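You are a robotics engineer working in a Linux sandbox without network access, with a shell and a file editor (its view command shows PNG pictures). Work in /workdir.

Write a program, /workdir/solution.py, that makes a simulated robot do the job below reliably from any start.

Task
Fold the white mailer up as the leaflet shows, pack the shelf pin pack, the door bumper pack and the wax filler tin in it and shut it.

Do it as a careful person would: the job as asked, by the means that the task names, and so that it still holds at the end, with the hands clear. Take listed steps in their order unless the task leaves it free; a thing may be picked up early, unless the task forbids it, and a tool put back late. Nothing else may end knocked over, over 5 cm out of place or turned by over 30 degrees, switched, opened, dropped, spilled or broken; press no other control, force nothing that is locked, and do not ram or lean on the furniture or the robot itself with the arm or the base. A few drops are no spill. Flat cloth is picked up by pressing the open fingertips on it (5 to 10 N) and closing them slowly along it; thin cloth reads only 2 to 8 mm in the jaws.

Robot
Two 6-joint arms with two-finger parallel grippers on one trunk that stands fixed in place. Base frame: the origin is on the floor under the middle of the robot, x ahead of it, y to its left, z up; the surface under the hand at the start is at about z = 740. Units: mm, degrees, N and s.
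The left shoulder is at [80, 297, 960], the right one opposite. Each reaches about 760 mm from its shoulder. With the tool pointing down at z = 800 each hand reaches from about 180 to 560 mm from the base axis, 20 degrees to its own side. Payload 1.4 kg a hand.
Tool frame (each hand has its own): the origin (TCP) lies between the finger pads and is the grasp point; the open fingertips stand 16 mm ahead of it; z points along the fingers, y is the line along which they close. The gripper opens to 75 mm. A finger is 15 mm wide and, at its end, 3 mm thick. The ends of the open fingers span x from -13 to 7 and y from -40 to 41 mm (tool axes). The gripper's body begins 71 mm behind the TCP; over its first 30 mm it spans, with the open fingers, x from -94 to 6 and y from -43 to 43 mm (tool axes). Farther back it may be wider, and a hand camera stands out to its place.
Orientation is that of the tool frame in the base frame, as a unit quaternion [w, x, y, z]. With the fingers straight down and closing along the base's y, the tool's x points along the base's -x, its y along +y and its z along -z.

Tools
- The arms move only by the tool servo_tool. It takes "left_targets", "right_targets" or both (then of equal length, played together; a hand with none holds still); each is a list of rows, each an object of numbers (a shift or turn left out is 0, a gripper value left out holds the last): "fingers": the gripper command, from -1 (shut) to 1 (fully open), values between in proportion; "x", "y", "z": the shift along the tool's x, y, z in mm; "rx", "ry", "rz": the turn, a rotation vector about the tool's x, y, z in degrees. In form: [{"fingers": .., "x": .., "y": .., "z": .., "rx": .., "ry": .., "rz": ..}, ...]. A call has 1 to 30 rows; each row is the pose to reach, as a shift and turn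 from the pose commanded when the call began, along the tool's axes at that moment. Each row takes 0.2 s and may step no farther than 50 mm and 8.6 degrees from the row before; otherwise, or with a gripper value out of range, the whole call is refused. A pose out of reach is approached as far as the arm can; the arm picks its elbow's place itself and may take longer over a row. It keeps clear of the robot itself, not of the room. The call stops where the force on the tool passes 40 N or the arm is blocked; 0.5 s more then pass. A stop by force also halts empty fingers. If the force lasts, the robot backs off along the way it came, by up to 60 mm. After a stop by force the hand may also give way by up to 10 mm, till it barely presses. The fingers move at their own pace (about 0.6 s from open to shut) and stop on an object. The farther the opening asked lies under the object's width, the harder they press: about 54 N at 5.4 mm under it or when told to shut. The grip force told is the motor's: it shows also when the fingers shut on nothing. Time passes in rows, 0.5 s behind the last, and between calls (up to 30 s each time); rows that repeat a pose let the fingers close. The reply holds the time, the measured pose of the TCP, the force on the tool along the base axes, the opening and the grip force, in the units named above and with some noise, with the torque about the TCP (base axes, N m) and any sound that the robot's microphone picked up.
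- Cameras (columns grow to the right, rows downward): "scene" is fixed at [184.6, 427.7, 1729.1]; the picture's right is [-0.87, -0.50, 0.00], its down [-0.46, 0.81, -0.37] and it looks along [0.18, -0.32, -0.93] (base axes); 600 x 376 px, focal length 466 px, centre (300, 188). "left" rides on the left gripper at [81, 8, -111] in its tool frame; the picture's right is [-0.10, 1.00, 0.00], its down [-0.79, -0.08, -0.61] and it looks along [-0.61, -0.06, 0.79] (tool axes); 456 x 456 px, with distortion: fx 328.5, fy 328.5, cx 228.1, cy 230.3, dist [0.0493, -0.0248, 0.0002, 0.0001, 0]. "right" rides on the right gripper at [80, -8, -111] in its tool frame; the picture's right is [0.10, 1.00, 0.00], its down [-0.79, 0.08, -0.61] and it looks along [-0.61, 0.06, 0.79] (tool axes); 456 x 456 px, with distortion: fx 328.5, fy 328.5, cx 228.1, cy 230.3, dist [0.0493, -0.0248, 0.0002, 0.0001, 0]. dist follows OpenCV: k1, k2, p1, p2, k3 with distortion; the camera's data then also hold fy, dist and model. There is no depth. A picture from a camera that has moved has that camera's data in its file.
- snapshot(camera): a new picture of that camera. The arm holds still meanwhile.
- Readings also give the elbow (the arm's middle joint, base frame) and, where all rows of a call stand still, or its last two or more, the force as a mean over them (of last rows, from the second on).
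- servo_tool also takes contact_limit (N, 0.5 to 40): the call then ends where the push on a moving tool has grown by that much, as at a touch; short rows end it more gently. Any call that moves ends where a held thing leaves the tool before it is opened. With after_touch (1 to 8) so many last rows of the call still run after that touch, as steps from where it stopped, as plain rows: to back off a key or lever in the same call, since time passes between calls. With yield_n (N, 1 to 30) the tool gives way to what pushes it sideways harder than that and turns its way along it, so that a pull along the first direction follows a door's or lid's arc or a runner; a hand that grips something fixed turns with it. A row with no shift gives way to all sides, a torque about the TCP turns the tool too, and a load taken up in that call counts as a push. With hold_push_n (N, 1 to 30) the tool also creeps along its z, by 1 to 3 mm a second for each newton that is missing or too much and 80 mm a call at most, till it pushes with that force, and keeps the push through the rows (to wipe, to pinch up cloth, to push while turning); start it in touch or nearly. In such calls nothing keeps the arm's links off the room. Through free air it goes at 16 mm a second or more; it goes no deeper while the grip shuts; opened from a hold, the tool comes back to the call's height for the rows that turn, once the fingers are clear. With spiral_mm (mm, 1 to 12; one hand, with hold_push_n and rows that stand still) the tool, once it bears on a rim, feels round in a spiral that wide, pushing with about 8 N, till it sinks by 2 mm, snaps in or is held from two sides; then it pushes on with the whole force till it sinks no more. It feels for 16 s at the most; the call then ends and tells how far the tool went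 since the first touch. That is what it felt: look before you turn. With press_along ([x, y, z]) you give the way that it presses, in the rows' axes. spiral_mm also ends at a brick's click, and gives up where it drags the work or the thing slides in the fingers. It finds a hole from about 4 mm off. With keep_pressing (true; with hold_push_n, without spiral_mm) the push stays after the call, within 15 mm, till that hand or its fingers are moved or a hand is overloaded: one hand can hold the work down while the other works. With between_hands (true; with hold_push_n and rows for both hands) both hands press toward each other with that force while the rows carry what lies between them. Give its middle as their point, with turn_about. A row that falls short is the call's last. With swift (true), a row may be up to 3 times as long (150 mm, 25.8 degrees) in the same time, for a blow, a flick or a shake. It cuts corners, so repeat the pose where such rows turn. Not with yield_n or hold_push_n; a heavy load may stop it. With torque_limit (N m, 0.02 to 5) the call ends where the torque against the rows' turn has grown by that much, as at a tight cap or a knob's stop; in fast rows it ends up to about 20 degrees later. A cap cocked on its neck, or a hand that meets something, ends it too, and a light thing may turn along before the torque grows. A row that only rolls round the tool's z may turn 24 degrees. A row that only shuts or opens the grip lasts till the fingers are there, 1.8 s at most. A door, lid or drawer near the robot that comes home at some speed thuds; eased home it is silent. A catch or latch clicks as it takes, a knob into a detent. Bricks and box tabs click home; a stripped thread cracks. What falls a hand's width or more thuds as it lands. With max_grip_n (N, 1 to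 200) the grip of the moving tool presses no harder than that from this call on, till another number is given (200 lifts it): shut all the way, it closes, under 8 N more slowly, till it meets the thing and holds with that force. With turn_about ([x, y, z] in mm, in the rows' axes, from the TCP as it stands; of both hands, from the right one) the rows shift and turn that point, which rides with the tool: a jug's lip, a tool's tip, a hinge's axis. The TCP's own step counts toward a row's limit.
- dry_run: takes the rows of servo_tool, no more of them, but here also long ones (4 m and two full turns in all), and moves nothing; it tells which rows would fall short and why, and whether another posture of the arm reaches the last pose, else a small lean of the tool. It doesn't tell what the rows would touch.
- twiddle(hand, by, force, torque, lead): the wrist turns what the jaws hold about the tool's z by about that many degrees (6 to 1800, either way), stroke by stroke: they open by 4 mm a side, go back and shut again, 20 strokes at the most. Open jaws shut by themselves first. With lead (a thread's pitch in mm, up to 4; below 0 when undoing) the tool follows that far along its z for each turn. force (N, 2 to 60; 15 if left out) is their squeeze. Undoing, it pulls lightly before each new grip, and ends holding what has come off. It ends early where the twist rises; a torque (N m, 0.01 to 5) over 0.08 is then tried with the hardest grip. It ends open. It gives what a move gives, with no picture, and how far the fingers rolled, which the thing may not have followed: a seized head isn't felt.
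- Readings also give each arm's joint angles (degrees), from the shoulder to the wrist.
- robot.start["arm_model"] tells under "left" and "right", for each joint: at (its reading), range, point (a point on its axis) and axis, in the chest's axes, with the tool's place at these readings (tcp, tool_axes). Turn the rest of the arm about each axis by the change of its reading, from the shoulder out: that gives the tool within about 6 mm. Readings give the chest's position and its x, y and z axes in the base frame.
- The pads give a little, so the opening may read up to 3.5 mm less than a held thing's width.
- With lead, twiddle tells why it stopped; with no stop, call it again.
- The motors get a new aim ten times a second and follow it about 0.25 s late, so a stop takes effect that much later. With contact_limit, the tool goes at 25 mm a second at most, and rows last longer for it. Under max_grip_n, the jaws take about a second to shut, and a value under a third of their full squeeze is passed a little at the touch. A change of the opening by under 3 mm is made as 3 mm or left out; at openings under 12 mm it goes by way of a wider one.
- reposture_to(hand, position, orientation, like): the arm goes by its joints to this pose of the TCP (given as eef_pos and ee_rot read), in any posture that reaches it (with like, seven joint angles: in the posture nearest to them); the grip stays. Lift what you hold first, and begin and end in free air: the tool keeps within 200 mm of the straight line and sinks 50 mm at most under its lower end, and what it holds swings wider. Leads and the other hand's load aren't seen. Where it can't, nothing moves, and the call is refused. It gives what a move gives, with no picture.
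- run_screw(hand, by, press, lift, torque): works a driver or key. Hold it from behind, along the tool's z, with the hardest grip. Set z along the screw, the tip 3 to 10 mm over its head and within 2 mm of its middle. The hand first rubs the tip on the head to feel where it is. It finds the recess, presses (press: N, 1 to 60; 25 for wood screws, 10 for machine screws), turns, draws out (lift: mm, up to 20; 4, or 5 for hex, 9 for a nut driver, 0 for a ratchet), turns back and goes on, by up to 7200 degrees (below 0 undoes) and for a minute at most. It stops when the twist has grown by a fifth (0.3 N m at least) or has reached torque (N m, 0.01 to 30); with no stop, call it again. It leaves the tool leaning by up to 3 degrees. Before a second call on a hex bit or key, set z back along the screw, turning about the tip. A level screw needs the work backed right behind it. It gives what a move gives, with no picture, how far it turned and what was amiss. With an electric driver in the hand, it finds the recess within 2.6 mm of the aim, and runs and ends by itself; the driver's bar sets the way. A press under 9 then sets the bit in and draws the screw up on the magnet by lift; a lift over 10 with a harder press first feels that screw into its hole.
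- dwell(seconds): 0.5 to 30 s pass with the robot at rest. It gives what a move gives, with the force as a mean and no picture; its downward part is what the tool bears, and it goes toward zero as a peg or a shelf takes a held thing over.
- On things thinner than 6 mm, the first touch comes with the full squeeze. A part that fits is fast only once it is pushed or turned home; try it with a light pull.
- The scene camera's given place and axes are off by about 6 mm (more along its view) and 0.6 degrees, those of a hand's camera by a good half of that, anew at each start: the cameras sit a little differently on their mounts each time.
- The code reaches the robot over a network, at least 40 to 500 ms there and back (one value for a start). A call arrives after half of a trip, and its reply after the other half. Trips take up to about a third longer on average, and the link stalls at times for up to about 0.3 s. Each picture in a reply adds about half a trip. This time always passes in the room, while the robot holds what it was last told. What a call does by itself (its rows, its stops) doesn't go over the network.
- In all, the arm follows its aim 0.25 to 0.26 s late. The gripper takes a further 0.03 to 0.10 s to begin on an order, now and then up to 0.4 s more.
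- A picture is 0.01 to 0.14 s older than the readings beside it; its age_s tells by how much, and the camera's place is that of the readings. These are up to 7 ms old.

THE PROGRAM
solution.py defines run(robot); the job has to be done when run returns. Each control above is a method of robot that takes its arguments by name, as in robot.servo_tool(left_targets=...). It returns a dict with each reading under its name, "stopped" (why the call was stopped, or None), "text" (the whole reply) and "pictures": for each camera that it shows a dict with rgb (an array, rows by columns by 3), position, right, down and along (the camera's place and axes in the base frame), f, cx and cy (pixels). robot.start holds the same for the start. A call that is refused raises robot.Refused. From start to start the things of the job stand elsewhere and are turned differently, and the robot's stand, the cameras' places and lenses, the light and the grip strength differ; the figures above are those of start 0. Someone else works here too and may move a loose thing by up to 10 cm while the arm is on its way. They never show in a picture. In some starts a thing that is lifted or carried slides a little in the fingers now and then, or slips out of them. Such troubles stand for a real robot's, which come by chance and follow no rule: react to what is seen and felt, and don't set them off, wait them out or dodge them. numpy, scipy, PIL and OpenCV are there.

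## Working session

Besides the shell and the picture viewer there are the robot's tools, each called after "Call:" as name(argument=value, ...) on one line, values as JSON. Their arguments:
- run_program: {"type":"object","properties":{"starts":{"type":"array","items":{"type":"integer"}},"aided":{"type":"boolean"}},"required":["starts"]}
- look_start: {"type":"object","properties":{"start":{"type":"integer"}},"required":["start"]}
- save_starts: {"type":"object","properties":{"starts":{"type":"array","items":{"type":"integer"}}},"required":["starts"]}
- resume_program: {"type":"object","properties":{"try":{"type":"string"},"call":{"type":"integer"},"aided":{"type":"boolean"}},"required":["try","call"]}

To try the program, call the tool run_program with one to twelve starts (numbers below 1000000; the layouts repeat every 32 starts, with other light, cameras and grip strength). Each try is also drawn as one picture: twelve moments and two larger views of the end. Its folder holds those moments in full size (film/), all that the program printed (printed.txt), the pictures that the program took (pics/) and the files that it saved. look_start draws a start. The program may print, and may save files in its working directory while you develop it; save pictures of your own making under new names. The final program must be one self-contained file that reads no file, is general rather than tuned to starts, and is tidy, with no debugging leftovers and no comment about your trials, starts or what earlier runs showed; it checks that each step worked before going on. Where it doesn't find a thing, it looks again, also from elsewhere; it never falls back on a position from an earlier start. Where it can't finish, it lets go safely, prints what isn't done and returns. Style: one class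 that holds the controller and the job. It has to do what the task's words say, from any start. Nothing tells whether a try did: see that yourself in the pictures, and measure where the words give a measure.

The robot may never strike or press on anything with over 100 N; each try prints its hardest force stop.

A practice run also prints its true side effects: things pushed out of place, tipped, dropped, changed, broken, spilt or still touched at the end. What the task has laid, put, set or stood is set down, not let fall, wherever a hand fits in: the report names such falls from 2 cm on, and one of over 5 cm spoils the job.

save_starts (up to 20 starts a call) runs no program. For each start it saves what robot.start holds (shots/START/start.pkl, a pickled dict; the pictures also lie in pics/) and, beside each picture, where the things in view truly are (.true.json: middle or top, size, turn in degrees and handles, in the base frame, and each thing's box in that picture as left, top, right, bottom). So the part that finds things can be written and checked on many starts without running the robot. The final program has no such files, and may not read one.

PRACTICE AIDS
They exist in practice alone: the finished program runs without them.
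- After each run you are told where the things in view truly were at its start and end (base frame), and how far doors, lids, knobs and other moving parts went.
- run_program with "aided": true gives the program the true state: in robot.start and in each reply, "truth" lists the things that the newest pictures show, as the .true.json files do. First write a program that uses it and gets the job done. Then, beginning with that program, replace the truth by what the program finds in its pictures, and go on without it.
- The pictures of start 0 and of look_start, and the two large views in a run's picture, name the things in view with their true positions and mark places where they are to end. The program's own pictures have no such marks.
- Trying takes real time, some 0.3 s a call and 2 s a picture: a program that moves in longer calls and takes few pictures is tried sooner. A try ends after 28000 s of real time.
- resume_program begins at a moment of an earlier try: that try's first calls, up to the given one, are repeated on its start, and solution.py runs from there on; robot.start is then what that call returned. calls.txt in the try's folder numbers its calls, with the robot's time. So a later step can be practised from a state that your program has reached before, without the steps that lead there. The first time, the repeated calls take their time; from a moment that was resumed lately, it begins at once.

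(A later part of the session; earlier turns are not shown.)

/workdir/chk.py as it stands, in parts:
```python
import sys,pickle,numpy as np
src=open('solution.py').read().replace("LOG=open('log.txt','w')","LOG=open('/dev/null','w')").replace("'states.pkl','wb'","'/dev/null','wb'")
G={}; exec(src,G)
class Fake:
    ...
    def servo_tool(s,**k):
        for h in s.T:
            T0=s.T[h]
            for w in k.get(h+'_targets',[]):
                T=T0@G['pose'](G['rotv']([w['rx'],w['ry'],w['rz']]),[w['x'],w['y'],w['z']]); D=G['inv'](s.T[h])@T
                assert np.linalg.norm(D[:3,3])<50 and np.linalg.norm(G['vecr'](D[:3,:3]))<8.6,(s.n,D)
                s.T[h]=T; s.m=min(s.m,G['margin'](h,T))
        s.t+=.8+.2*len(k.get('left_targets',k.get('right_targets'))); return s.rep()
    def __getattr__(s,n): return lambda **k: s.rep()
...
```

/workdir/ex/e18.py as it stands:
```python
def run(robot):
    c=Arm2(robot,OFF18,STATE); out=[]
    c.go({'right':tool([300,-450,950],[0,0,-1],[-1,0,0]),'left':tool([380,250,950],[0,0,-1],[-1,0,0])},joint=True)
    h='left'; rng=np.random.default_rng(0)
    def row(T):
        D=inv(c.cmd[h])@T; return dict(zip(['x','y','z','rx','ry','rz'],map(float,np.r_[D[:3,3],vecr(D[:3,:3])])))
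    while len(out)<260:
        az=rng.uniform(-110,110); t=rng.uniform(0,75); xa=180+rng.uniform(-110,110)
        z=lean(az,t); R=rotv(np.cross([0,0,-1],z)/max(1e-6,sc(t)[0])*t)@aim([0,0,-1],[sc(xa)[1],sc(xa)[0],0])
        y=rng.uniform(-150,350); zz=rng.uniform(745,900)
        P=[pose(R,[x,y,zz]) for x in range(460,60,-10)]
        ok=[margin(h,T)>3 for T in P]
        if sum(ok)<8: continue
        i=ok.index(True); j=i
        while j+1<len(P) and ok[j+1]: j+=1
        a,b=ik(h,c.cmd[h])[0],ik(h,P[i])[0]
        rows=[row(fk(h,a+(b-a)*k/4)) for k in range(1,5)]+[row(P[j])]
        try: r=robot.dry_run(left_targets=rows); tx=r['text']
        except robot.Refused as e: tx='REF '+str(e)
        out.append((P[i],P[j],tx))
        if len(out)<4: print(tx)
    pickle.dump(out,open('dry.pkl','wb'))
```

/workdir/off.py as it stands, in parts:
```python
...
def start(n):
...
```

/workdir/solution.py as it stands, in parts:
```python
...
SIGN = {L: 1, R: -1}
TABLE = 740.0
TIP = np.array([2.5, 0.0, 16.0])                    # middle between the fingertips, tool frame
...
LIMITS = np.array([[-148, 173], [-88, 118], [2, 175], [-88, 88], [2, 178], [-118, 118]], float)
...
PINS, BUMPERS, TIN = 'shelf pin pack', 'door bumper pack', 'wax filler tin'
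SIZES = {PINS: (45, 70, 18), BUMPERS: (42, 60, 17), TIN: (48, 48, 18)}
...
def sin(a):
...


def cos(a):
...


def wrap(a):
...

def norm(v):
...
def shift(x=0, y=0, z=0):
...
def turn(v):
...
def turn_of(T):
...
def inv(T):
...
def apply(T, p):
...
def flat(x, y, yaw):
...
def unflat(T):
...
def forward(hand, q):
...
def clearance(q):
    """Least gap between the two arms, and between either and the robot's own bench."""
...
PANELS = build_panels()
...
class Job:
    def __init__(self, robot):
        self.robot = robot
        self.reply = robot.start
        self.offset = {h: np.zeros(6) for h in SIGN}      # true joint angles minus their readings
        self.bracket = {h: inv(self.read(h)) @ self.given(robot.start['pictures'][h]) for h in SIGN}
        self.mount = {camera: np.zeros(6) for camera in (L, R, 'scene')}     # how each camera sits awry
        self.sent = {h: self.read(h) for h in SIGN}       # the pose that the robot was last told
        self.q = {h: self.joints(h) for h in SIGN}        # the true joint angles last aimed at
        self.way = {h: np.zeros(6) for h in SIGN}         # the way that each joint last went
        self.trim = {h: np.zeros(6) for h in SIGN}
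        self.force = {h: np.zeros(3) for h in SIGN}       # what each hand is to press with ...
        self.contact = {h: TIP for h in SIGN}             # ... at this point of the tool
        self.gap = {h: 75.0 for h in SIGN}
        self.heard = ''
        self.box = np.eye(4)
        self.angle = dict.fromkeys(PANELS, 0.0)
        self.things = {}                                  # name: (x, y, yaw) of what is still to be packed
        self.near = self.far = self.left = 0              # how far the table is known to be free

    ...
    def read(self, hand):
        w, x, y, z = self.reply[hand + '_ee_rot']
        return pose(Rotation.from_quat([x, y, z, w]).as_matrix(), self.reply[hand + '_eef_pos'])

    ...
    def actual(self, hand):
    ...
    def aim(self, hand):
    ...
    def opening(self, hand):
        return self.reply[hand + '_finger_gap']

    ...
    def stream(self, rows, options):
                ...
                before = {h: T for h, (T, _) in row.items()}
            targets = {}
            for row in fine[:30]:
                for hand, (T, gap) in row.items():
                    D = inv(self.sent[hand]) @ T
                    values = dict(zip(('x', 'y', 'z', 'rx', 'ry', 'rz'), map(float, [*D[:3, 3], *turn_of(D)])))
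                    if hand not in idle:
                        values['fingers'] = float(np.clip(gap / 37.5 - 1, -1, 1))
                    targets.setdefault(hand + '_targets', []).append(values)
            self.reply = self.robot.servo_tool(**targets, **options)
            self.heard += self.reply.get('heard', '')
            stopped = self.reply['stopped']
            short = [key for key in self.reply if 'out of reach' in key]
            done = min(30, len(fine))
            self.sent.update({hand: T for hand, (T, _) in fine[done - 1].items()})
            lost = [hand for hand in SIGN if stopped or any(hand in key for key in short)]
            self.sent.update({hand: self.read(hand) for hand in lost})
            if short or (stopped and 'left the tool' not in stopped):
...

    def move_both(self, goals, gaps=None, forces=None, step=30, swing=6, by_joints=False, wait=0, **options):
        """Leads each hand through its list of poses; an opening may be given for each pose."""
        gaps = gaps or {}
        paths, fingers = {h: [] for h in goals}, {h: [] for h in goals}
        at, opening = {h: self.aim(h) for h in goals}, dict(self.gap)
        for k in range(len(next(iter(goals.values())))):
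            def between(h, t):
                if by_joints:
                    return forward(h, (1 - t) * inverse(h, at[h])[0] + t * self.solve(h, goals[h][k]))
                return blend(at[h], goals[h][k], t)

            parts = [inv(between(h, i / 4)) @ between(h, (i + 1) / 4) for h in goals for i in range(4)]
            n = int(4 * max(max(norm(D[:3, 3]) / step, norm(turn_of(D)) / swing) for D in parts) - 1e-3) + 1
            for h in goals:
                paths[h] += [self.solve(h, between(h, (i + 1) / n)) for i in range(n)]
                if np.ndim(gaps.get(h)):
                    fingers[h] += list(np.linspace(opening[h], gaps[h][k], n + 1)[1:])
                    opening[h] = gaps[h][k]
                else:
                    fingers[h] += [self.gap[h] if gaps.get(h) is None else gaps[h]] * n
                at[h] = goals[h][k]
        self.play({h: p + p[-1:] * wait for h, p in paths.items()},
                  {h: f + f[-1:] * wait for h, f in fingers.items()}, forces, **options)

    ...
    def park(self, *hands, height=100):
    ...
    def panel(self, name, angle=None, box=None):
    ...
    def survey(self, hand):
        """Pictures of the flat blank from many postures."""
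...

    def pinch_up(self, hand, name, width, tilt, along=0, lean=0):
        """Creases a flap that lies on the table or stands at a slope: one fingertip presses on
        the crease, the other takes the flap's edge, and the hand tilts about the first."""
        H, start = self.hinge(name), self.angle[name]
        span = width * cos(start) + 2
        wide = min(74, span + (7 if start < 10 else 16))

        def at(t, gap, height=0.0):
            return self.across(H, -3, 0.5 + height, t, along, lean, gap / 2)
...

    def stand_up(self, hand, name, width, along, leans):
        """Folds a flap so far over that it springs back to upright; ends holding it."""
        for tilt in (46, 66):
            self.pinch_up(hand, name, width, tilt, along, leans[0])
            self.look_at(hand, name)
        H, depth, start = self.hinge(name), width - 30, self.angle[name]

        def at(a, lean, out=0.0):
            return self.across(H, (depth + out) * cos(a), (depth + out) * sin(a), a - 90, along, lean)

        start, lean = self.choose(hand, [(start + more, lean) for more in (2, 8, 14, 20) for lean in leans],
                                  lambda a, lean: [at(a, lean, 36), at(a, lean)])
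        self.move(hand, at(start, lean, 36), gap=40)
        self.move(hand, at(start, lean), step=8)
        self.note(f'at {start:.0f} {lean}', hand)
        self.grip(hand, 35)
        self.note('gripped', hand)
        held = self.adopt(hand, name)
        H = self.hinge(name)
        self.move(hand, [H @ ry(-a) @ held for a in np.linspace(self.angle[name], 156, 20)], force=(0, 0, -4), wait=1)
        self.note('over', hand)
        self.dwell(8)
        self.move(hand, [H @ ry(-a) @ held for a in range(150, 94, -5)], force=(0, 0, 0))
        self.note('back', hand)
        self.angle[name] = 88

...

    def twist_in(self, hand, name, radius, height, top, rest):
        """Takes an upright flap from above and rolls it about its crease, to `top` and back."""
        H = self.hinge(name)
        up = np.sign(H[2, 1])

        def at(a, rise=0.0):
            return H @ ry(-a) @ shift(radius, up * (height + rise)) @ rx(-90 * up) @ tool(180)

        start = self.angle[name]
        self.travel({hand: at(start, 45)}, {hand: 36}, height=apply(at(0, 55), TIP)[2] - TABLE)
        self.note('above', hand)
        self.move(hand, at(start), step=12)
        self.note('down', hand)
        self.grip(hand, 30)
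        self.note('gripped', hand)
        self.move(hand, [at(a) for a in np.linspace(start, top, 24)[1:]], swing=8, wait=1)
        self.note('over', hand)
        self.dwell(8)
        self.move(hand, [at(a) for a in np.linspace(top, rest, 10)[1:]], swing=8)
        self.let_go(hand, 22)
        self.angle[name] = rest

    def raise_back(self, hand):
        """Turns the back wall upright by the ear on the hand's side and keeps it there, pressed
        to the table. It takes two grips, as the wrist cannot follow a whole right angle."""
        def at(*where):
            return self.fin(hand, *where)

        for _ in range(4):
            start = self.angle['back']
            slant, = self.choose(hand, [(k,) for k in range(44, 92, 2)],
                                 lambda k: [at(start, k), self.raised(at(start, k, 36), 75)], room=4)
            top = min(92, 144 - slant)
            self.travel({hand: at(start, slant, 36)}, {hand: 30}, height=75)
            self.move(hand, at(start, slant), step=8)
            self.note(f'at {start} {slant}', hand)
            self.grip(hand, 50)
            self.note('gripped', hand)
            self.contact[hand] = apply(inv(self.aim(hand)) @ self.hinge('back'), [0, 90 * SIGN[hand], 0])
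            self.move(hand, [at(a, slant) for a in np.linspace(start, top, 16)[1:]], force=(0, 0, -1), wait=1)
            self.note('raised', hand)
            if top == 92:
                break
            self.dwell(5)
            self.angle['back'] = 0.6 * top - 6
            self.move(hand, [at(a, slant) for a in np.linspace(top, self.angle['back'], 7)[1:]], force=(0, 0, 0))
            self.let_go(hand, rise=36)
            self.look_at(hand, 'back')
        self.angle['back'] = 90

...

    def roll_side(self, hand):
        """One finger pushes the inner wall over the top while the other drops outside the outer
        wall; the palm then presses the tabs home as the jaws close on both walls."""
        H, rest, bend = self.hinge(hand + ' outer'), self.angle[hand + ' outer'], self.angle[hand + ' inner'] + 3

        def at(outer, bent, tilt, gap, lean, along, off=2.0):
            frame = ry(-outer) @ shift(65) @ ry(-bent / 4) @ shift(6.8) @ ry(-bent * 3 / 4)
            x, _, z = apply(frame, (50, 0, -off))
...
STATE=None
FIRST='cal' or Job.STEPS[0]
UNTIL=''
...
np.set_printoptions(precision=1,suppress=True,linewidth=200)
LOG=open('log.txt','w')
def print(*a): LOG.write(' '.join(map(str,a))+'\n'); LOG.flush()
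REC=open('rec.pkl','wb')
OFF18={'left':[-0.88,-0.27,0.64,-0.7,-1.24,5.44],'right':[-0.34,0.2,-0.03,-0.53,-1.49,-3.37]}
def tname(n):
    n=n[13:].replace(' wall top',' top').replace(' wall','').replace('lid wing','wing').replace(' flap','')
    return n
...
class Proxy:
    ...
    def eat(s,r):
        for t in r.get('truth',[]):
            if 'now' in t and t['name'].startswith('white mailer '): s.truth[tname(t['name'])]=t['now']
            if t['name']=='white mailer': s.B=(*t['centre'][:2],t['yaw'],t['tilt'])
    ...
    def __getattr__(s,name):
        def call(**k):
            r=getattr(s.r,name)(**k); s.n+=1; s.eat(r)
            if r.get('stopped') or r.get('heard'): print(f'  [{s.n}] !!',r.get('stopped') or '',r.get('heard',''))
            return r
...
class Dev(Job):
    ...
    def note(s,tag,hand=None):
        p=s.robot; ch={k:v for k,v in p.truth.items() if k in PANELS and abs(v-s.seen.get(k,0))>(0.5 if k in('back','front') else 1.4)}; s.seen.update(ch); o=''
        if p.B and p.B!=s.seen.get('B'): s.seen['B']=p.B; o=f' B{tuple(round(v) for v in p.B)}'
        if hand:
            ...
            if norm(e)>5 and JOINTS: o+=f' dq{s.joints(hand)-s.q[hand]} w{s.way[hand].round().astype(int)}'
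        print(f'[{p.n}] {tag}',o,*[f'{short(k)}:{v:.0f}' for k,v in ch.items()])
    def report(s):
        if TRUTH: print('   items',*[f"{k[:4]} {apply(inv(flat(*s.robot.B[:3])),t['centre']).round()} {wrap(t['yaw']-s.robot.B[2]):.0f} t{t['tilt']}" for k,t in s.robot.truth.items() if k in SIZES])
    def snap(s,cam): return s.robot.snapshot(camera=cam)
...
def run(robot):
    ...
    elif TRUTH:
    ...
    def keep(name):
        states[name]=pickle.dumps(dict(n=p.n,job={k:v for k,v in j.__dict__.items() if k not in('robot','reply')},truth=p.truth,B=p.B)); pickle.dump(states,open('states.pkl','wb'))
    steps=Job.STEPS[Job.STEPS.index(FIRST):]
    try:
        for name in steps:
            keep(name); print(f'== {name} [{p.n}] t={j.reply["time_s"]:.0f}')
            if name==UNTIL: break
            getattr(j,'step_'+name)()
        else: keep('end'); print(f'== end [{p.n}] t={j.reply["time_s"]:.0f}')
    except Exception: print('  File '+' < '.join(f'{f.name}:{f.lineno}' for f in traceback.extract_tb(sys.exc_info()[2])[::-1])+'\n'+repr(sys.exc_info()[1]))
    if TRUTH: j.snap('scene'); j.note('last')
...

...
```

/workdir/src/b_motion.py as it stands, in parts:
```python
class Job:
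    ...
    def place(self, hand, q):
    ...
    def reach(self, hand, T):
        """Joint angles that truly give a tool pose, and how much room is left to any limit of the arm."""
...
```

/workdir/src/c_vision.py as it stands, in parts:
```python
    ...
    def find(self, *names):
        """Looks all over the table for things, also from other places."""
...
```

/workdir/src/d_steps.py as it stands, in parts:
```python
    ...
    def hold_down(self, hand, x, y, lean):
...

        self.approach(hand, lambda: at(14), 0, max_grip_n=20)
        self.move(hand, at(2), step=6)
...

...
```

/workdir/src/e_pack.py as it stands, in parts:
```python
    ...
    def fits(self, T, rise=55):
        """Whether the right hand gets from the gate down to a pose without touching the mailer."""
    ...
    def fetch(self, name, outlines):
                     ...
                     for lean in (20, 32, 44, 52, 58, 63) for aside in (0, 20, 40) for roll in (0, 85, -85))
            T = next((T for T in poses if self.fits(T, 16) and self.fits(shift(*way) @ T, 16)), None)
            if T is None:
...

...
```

```bash
cd /workdir && cat > src/dev.py <<'E'

import sys, pickle, traceback, builtins, time
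np.set_printoptions(precision=1,suppress=True,linewidth=200)
LOG=open('log.txt','w')
def print(*a): LOG.write(' '.join(map(str,a))+'\n'); LOG.flush()
REC=open('rec.pkl','wb')
def tname(n):
    n=n[13:].replace(' wall top',' top').replace(' wall','').replace('lid wing','wing').replace(' flap','')
    return n
def short(n): return ''.join(w[0] for w in n.split()) if ' ' in n else n
class Proxy:
    def __init__(s,r,n): s.r=r; s.n=n; s.start=r.start; s.Refused=r.Refused; s.truth={}; s.age={}; s.B=None; s.eat(r.start)
    def eat(s,r):
        for t in r.get('truth',[]):
            if 'now' in t and t['name'].startswith('white mailer '): s.truth[tname(t['name'])]=t['now']; s.age[tname(t['name'])]=s.n
            if t['name']=='white mailer': s.B=(*t['centre'][:2],t['yaw'],t['tilt'])
            if not t['name'].startswith('white'): s.truth[t['name']]=t
    def __getattr__(s,name):
        def call(**k):
            r=getattr(s.r,name)(**k); s.n+=1; s.eat(r)
            if r.get('stopped') or r.get('heard'): print(f'  [{s.n}] !!',(r.get('stopped') or '')[:70],r.get('heard',''))
            return r
        return call
class Dev(Job):
    seen={}; bias=None
    def note(s,tag,hand=None):
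        p=s.robot; ch={k:v for k,v in p.truth.items() if k in PANELS and abs(v-s.seen.get(k,0))>(0.5 if k in('back','front') else 1.4)}; s.seen.update(ch); o=''
        if p.B and norm(np.subtract(p.B,s.seen.get('B',0)))>1.9: s.seen['B']=p.B; o=f' B{tuple(round(v) for v in p.B)}'.replace(', ',',')
        if hand:
            Bi=inv(s.box); t=apply(Bi@s.actual(hand),TIP); e=t-apply(Bi@s.aim(hand),TIP); I=lambda v:'['+' '.join(map(str,v.round().astype(int)))+']'
            o=f'{hand[0]} {I(t)} e{I(e)} F{I(Bi[:3,:3]@s.reply[hand+"_force"])} g{s.opening(hand)}/{s.reply[hand+"_grip_force"]:.0f}'+o
        print(f'[{p.n}] {tag}',o,*[f'{short(k)}:{v:.0f}' for k,v in ch.items()])
    def report(s):
        if s.robot.B: print('   items',*[f"{k[:4]} {apply(inv(flat(*s.robot.B[:3])),t['centre']).round()} {wrap(t['yaw']-s.robot.B[2]):.0f} t{t['tilt']}" for k,t in s.robot.truth.items() if k in SIZES])
    def keepit(s,**k): pickle.dump(k,REC); REC.flush()
    def develop(s,cam,p):
        shot=Job.develop(s,cam,p); r=s.robot; shot.id=(r.n,cam)
        s.keepit(kind='shot',id=shot.id,cam=cam,p={**p,'rgb':cv2.imencode('.jpg',np.asarray(p['rgb']),[1,97,0x7,0x111111])[1]},reply={k:v for k,v in s.reply.items() if k not in('pictures','truth','text')},
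            sent=dict(s.sent),truth=dict(r.truth),B=r.B,box=s.box,angle=dict(s.angle),bracket=s.bracket,error=s.error)
        return shot
    def study(s,shots,doubt):
        p=s.robot; before=dict(s.doubt); fresh={k:v for k,v in p.truth.items() if k in PANELS and p.age.get(k,-9)>=p.n-len(shots)}; box0=s.box
        who=[f.name for f in traceback.extract_stack()[::-1] if f.name not in('study','look','measure','approach')][0]
        s.keepit(kind='study',ids=[x.id for x in shots],box=s.box,angle=dict(s.angle),doubt=before,arg=doubt,truth=fresh,B=p.B,error=s.error,bias=s.bias,who=who)
        t0=time.process_time(); o=''
        try: Job.study(s,shots,doubt); f=s.found; o+=f'{f.met.mean():.2f}'
        except Trouble:
            if not (FIX and p.B): raise
            o+='LOST'
        if p.B:
            e=unflat(s.box)-p.B[:3]-(0 if s.bias is None else s.bias); e[2]=wrap(e[2]); o+=f' e{e}' if abs(e).max()>2 else ''
            if FIX and s.bias is not None and (abs(e)>(6,6,2.5)).any(): s.box=flat(*(p.B[:3]+s.bias)); o+=' FIXBOX'
        for k in PANELS:
            d=s.angle[k]-fresh.get(k,s.angle[k])
            if before.get(k,0)>4 or abs(d)>3: o+=f' {short(k)}={s.angle[k]:.0f}({d:+.0f}~{s.doubt.get(k,0):.0f})'+'?'*(k not in fresh)
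            if FIX and k in before and abs(d)>5 and not (s.doubt[k]>4 and who in('pinch_up','stand_up','twist_in','raise_back')): s.angle[k]=fresh[k]; o+='FIX'
        s.note(f'look {who} {o}'+(f' {time.process_time()-t0:.0f}s' if time.process_time()-t0>3 else ''))
    def sight(s,name,shots,middle=(480,-40),span=360):
        p=s.robot; s.keepit(kind='sight',name=name,ids=[x.id for x in shots],middle=middle,span=span,box=s.box,angle=dict(s.angle),truth=p.truth.get(name),error=s.error,bias=s.bias)
        ok=Job.sight(s,name,shots,middle,span); t=p.truth.get(name); o=''
        if ok and t:
            b=np.zeros(3) if s.bias is None else s.bias; tr=np.array([*t['centre'][:2],t.get('yaw',0)])+b; e=s.things[name]-tr; e[2]=wrap(2*e[2])/2*(name!=TIN); o=f'e{e.round()}'
            if FIX and abs(e).max()>20: s.things[name]=tuple(tr); o+=' FIX'
        print(f'[{p.n}] sight {name[:4]}',np.round(s.things[name]) if ok else 'NONE',o); return ok
    def calibrate(s):
        Job.calibrate(s)
        if s.robot.B: s.bias=unflat(s.box)-s.robot.B[:3]; s.bias[2]=0
        print('  bias',s.bias,'L',s.error[L][6:12],'R',s.error[R][6:12])
def run(robot):
    st=pickle.loads(STATE) if STATE else None
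    p=Proxy(robot,st['n'] if st else 0); j=Dev(p); states={}
    if st: j.__dict__.update(st['job']); p.truth={**st['truth'],**p.truth}; p.B=p.B or st['B']; Dev.seen=dict(st['truth'])
    def keep(name):
        states[name]=pickle.dumps(dict(n=p.n,job={k:v for k,v in j.__dict__.items() if k not in('robot','reply','found')},truth=p.truth,B=p.B)); pickle.dump(states,open('states.pkl','wb'))
    steps=Job.STEPS[Job.STEPS.index(FIRST):]
    try:
        for name in steps:
            keep(name); print(f'== {name} [{p.n}] t={j.reply["time_s"]:.0f}')
            if name==UNTIL: break
            getattr(j,'step_'+name)()
        else: keep('end'); print(f'== end [{p.n}] t={j.reply["time_s"]:.0f}')
    except Exception:
        print('  File '+' < '.join(f'{f.name}:{f.lineno}' for f in traceback.extract_tb(sys.exc_info()[2])[::-1])+'\n'+repr(sys.exc_info()[1]))
        for c in ('scene',L,R): j.shoot(c)
        j.note('last',L); j.note('last',R)
    return j
E
cat > mk.py <<'E'
# mk.py [first [until [try [statename]]]] [-v]: build dev solution.py ; -v = no fixing by truth
import sys,glob,pickle,os
a=[x for x in sys.argv[1:] if x[:1]!='-']+['']*4
src=''.join(open(f).read() for f in sorted(glob.glob('src/[a-f]_*.py')))
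st=None
if a[2]:
    d=glob.glob(f'runs/{a[2]}*')[0]; st=pickle.load(open(d+'/states.pkl','rb'))[a[3] or a[0]]; print('resume',os.path.basename(d),'call',pickle.loads(st)['n'])
open('solution.py','w').write(src+f'\nSTATE={st!r}\nFIRST={a[0]!r} or Job.STEPS[0]\nUNTIL={a[1]!r}\nFIX={"-v" not in sys.argv}\n'+open('src/dev.py').read()+''.join(open(f'ex/{x[2:]}.py').read() for x in sys.argv if x[:2]=='-x'))
E
cat > sim.py <<'E'
# kinematic dry run of solution.py: reach, arm/bench clearance, hand body vs table and panels.  sim.py [layouts...]
import sys,pickle,numpy as np,cv2,json,glob
src=open('solution.py').read().replace("LOG=open('log.txt','w')","LOG=open('/tmp/simlog.txt','w')").replace("'states.pkl','wb'","'/dev/null','wb'").replace("'rec.pkl','wb'","'/dev/null','wb'")
G={}; exec(src,G); globals().update({k:v for k,v in G.items() if k not in('print','run') and k[0]!='_'})
BODY=np.array([[x,y,z] for x in(-94,-70,-44,-20,6) for y in(-43,-20,0,20,43) for z in(-71,-101)]+[[-44+32*cos(a),32*sin(a),z] for a in range(0,360,45) for z in(-125,-150,-185)],float)
CAMB=np.array([[81+x,y,-111+z] for x in(-21,21) for y in(-21,0,21) for z in(-18,12)],float)
def fingers(g): return np.array([[x,s*(g/2+t),z] for s in(1,-1) for z,xs,th in((16,(-2,6),2),(-9,(-14,6),7),(-40,(-34,-14,6),14),(-65,(-52,-22,6),20)) for x in xs for t in(0,th)],float)
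def stack():
    f=sys._getframe(1); names=[]
    while f: names.append((f.f_code.co_name,f.f_lineno)); f=f.f_back
    return names
class Fake:
    Refused=KeyError
    def __init__(s,st,B,items):
        s.items=items; s.held=None; s.lastgap=0; s.pushed=False
        s.start=dict(st); s.t=0; s.job=None; s.B0=B; s.rep={}; s.n=0; s.pics=0
    def reply(s):
        r=dict(s.start); r['time_s']=s.t; r['stopped']=None; s.n+=1; j=s.job; who=[n for n,l in stack()]
        for h,T in s.T.items():
            T=forward(h,j.q[h]); q=Rotation.from_matrix(T[:3,:3]).as_quat()
            r[h+'_eef_pos']=T[:3,3]; r[h+'_ee_rot']=[q[3],*q[:3]]; r[h+'_finger_gap']=max(j.gap[h],8.6 if {'slide','roll_side','hold_wall'}&set(who) else 60 if 'pinch_up' in who else 2.2)
        tip=apply(j.aim(R),TIP)
        if j.gap[R]>0: s.held=None
        elif s.held is None and (s.lastgap>0 or abs(tip[2]-TABLE-18)<1.5):
            for t in s.items.values():
                if norm(tip-t['centre'])<16: s.held=t; s.rel=inv(j.aim(R))@flat(*t['centre'][:2],t['yaw']); s.w=t['size'][0]-1 if s.lastgap>0 else 0
        if s.held and not s.w and not norm(j.force[R]) and s.pushed: s.held=None
        s.lastgap=j.gap[R]; s.pushed=norm(j.force[R])>0
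        if s.held:
            r['right_finger_gap']=s.w; x,y,a=unflat(j.aim(R)@s.rel); s.held['centre']=[x,y,749] if s.w else [*tip[:2],749]; s.held['yaw']=a if s.w else s.held['yaw']
        if s.job.force[L][2]<-25 or s.job.force[R][2]<-25: r['heard']='click, click'
        return r
    def worst(s,k,v,w=''):
        names=stack(); step=[n for n,l in names if n.startswith('step_')]; sub=[f'{n}:{l}' for n,l in names if n not in('worst','check','servo_tool','call','stream','play','move','move_both','travel','hook','approach')][0]
        d=s.rep.setdefault(step[0] if step else '-',{})
        if v<d.get(k,(1e9,))[0]: d[k]=(v,sub,w)
    def check(s,Q,gaps,transit):
        j=s.job; q=dict(j.q); n=len(next(iter(Q.values())))
        PF={k:inv(j.panel(k)) for k in PANELS}
        for i in range(n):
            q.update({h:Q[h][i] for h in Q}); s.worst('clear',clearance(q))
            for h in Q:
                T=j.place(h,q[h]); s.worst('room',j.reach(h,T)[1],h[0]+str(np.argmin(np.minimum(q[h]-LIMITS[:,0],LIMITS[:,1]-q[h]))))
                P=apply(T,np.r_[BODY,CAMB+[0,8*SIGN[h],0]]); s.worst('table',P[:,2].min()-TABLE)
                if transit: P=np.r_[P,apply(T,fingers(j.gap[h]))]
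                for k,F in PF.items():
                    p=apply(F,P); o=np.array(PANELS[k][2],np.float32); lo,hi=o.min(0),o.max(0)
                    d=np.hypot(norm(np.maximum(np.maximum(lo-p[:,:2],p[:,:2]-hi),0)),p[:,2]); m=d.argmin()
                    if abs(F[2,2])<.99 and d[m]<12: s.worst('panel',np.hypot(min(0,cv2.pointPolygonTest(o,tuple(map(float,p[m,:2])),True)),p[m,2])-1.5,f'{h[0]} {k} '+('body' if m<len(BODY) else 'cam' if m<len(BODY)+len(CAMB) else 'finger'))
    def servo_tool(s,**k):
        for h in s.T:
            T0=s.T[h]
            for w in k.get(h+'_targets',[]):
                T=T0@shift(w['x'],w['y'],w['z'])@turn([w['rx'],w['ry'],w['rz']]); D=inv(s.T[h])@T
                assert norm(D[:3,3])<50 and norm(turn_of(D))<8.6,(s.n,D)
                s.T[h]=T
        s.t+=.8+.2*len(k.get('left_targets',k.get('right_targets'))); return s.reply()
    def dwell(s,seconds): s.t+=seconds; return s.reply()
play=Job.play
def hook(j,Q,gaps=None,forces=None,**k):
    f.check(Q,gaps,sys._getframe(1).f_locals.get('by_joints')); play(j,Q,gaps,forces,**k)
Job.play=hook; init=Job.__init__
def init2(j,r): init(j,r); f.T=dict(j.sent); f.job=j
Job.__init__=init2
def shoot(j,c): f.pics+=1; return SimpleNamespace(camera=c)
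def study(j,shots,doubt):
    for k in j.doubt: j.doubt[k]=2
def sight(j,name,*a,**k): t=f.items[name]; j.things[name]=(*t['centre'][:2],t['yaw']); return True
def calibrate(j):
    j.park(L,R); j.box=flat(*f.B0)
    for h in SIGN: n=len(j.survey(h)); j.park(h); f.worst('views',n)
Dev.shoot,Dev.study,Dev.sight,Dev.calibrate=shoot,study,sight,calibrate
LIM={'room':4,'clear':6,'table':10,'panel':5,'views':6}
for N in map(int,sys.argv[1:] or [18]):
    th={t['name']:t for g in glob.glob(f'shots/{N}/pics/*.true.json') for t in json.load(open(g))['things']}
    if N==29: th[TIN]=dict(centre=[360,-20,749],yaw=0,size=[48,48,18])
    f=Fake(pickle.load(open(f'shots/{N}/start.pkl','rb')),[*th['white mailer']['centre'][:2],th['white mailer']['yaw']],{k:t for k,t in th.items() if k in SIZES})
    at=G['LOG'].tell(); G['run'](f); t=open('/tmp/simlog.txt').read()[at:]
    print(f'#{N}',t[t.find('  File'):].split('\n[')[0][-400:] if '  File' in t else 'ok','calls',f.n,'pics',f.pics,'time',round(f.t),'fetch',[w[:4] for w in re.findall('fetch (\S+)',t)])
    for st,d in f.rep.items():
        o=[f'{k} {v[0]:.0f} ({v[1]} {v[2]});' for k,v in d.items() if v[0]<LIM[k]]
        if o: print(f'   {st[5:]:12}',*o)
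E
python3 mk.py && time python3 sim.py 18
```

```text
#18 ok calls 391 pics 132 time 851 fetch []
   back_ears    table 5 (stand_up:1136 ); panel 2 (stand_up:1136 l right back ear body);
   hand_over    panel 1 (carry:1025 l front cam);
   left_roll    panel -0 (roll_side:1236 l left inner body);
   right_lift   panel 3 (press:511 l left top body);
   right_roll   panel -0 (roll_side:1236 r right inner body);
   pack         panel 3 (fingers:514 l left top body);
   wings        room 2 (fold_wing:1532 r3); panel 1 (fold_wing:1532 r tuck body);
   lid          panel -1 (follow:1582 l tuck body);/workdir/sim.py:79: SyntaxWarning: invalid escape sequence '\S'
  print(f'#{N}',t[t.find('  File'):].split('\n[')[0][-400:] if '  File' in t else 'ok','calls',f.n,'pics',f.pics,'time',round(f.t),'fetch',[w[:4] for w in re.findall('fetch (\S+)',t)])

real	0m7.887s
user	0m7.643s
sys	0m0.145s
```

```bash
cd /workdir && sed -i "s/re.findall('fetch/re.findall(r'fetch/" sim.py && (python3 sim.py $(seq 0 15) > /tmp/s1.txt & python3 sim.py $(seq 16 31) > /tmp/s2.txt; wait); cat /tmp/s1.txt /tmp/s2.txt | grep -v -E "^   (back_ears|hand_over|left_roll|right_lift|right_roll|wings|lid) " | grep -v "pack         panel 3 (fingers:514 l left top body);$"
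```

```text
#0 ok calls 414 pics 137 time 886 fetch ['door', 'wax']
#1 ok calls 402 pics 137 time 882 fetch ['shel', 'door']
   pack         panel -1 (fetch:1454 r right wing body);
#2 ok calls 395 pics 134 time 870 fetch ['shel']
   pack         panel 0 (fetch:1454 r right wing cam);
#3 ok calls 399 pics 133 time 867 fetch ['door']
   calibrate    views 5 (calibrate:71 );
#4 ok calls 411 pics 138 time 896 fetch ['shel', 'door']
   pack         panel -0 (fetch:1454 r right wing body);
#5 ok calls 403 pics 134 time 873 fetch []
   pack         room 3 (pick:1387 r3); panel 3 (fingers:514 l left top body);
#6 ok calls 419 pics 138 time 898 fetch ['door']
   calibrate    views 5 (calibrate:71 );
   pack         room 3 (fetch:1450 r2); panel 3 (fingers:514 l left top body);
#7 ok calls 398 pics 135 time 862 fetch ['door']
#8 ok calls 389 pics 132 time 849 fetch []
#9 ok calls 398 pics 135 time 876 fetch []
#10 ok calls 390 pics 132 time 855 fetch ['shel']
#11 ok calls 388 pics 131 time 849 fetch ['door']
#12 ok calls 394 pics 133 time 859 fetch ['door']
#13 ok calls 403 pics 138 time 883 fetch ['door', 'wax']
#14 ok calls 434 pics 144 time 936 fetch ['door']
   pack         panel -1 (fetch:1454 r right wing body);
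#15 ok calls 412 pics 137 time 888 fetch []
#16 ok calls 397 pics 134 time 864 fetch ['door', 'wax']
#17 ok calls 404 pics 140 time 884 fetch ['shel', 'door']
#18 ok calls 391 pics 132 time 851 fetch ['shel']
#19 ok calls 397 pics 135 time 868 fetch []
#20 ok calls 389 pics 131 time 850 fetch ['shel']
#21 ok calls 421 pics 140 time 904 fetch []
#22 ok calls 408 pics 137 time 888 fetch []
#23 ok calls 388 pics 130 time 851 fetch []
   calibrate    views 5 (calibrate:71 );
#24 ok calls 398 pics 137 time 866 fetch []
#25 ok calls 396 pics 135 time 870 fetch []
#26 ok calls 407 pics 141 time 880 fetch ['shel']
   pack         panel -1 (fetch:1454 r right wing body);
#27 ok calls 419 pics 140 time 895 fetch ['shel', 'wax', 'door']
#28 ok calls 397 pics 134 time 866 fetch ['door']
#29 ok calls 419 pics 140 time 910 fetch ['door', 'wax', 'shel', 'shel', 'wax']
   pack         panel 1 (fetch:1454 r right wing body);
#30 ok calls 389 pics 131 time 852 fetch []
#31 ok calls 397 pics 136 time 867 fetch []
   calibrate    views 5 (calibrate:71 );
```

```bash
cd /workdir
sed -i "s#/tmp/simlog.txt','w')\")#/tmp/simlog%d.txt','w')\"%__import__('os').getpid())#; s#t=open('/tmp/simlog.txt')#t=open('/tmp/simlog%d.txt'%__import__('os').getpid())#" sim.py && sed -n 1448,1458p solution.py && python3 sim.py 1 29 | grep -E "^#|pack|clear"
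```

```text
            if T is None:
                raise Trouble(f'the {name} lies out of reach')
            self.travel({R: shift(z=16) @ T}, {R: 0}, height=SIZES[name][2] + 16, max_grip_n=20)
            if self.close_look(name) and norm(self.things[name][:2] - start) < 10:
                self.move(R, T, step=5)
                self.press(R, 5)
                self.move(R, shift(*way) @ T, step=14, wait=1)
                self.note('drawn', R)
                self.relax(R)
                self.move(R, shift(z=40) @ self.aim(R))
        self.move(R, self.gate(), gap=75, by_joints=True, step=42, swing=8)
#1 ok calls 402 pics 137 time 882 fetch ['shel', 'door']
   pack         panel -1 (fetch:1454 r right wing body);
#29 ok calls 419 pics 140 time 910 fetch ['door', 'wax', 'shel']
   pack         panel 1 (fetch:1454 r right wing body);
```

```bash
cd /workdir && python3 - <<'E'
p='src/e_pack.py'; s=open(p).read()
s=s.replace("T = next((T for T in poses if self.fits(T, 16) and self.fits(shift(*way) @ T, 16)), None)","T = next((T for T in poses if all(self.fits(shift(*way * k / 5) @ T, 16) for k in range(6))), None)")
open(p,'w').write(s)
E
python3 mk.py; (python3 sim.py 1 2 4 9 13 14 15 16 > /tmp/s1.txt & python3 sim.py 17 19 21 22 25 26 28 29 > /tmp/s2.txt; wait); cat /tmp/s1.txt /tmp/s2.txt | grep -E "^#|pack|clear|File|Trouble" | grep -v "pack         panel 3 (fingers:514 l left top body);$"
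```

```text
#1 ok calls 402 pics 137 time 880 fetch ['shel', 'door']
#2 ok calls 395 pics 134 time 868 fetch ['shel']
#4 ok calls 411 pics 138 time 893 fetch ['shel', 'door']
#9 ok calls 398 pics 135 time 876 fetch ['door']
#13 ok calls 403 pics 138 time 883 fetch ['door', 'wax']
#14 ok calls 434 pics 144 time 934 fetch ['shel', 'wax', 'door', 'door']
#15 ok calls 412 pics 137 time 888 fetch ['wax', 'door']
#16 ok calls 397 pics 134 time 864 fetch ['door']
#17 ok calls 404 pics 140 time 884 fetch ['door']
#19 ok calls 397 pics 135 time 868 fetch ['shel']
#21 ok calls 421 pics 140 time 904 fetch ['shel', 'door', 'door']
#22 ok calls 408 pics 137 time 888 fetch ['shel', 'wax']
#25 ok calls 396 pics 135 time 870 fetch ['door']
#26 ok calls 407 pics 141 time 881 fetch ['shel']
#28 ok calls 397 pics 134 time 866 fetch ['door']
#29 ok calls 419 pics 140 time 907 fetch ['door', 'wax', 'shel']
```

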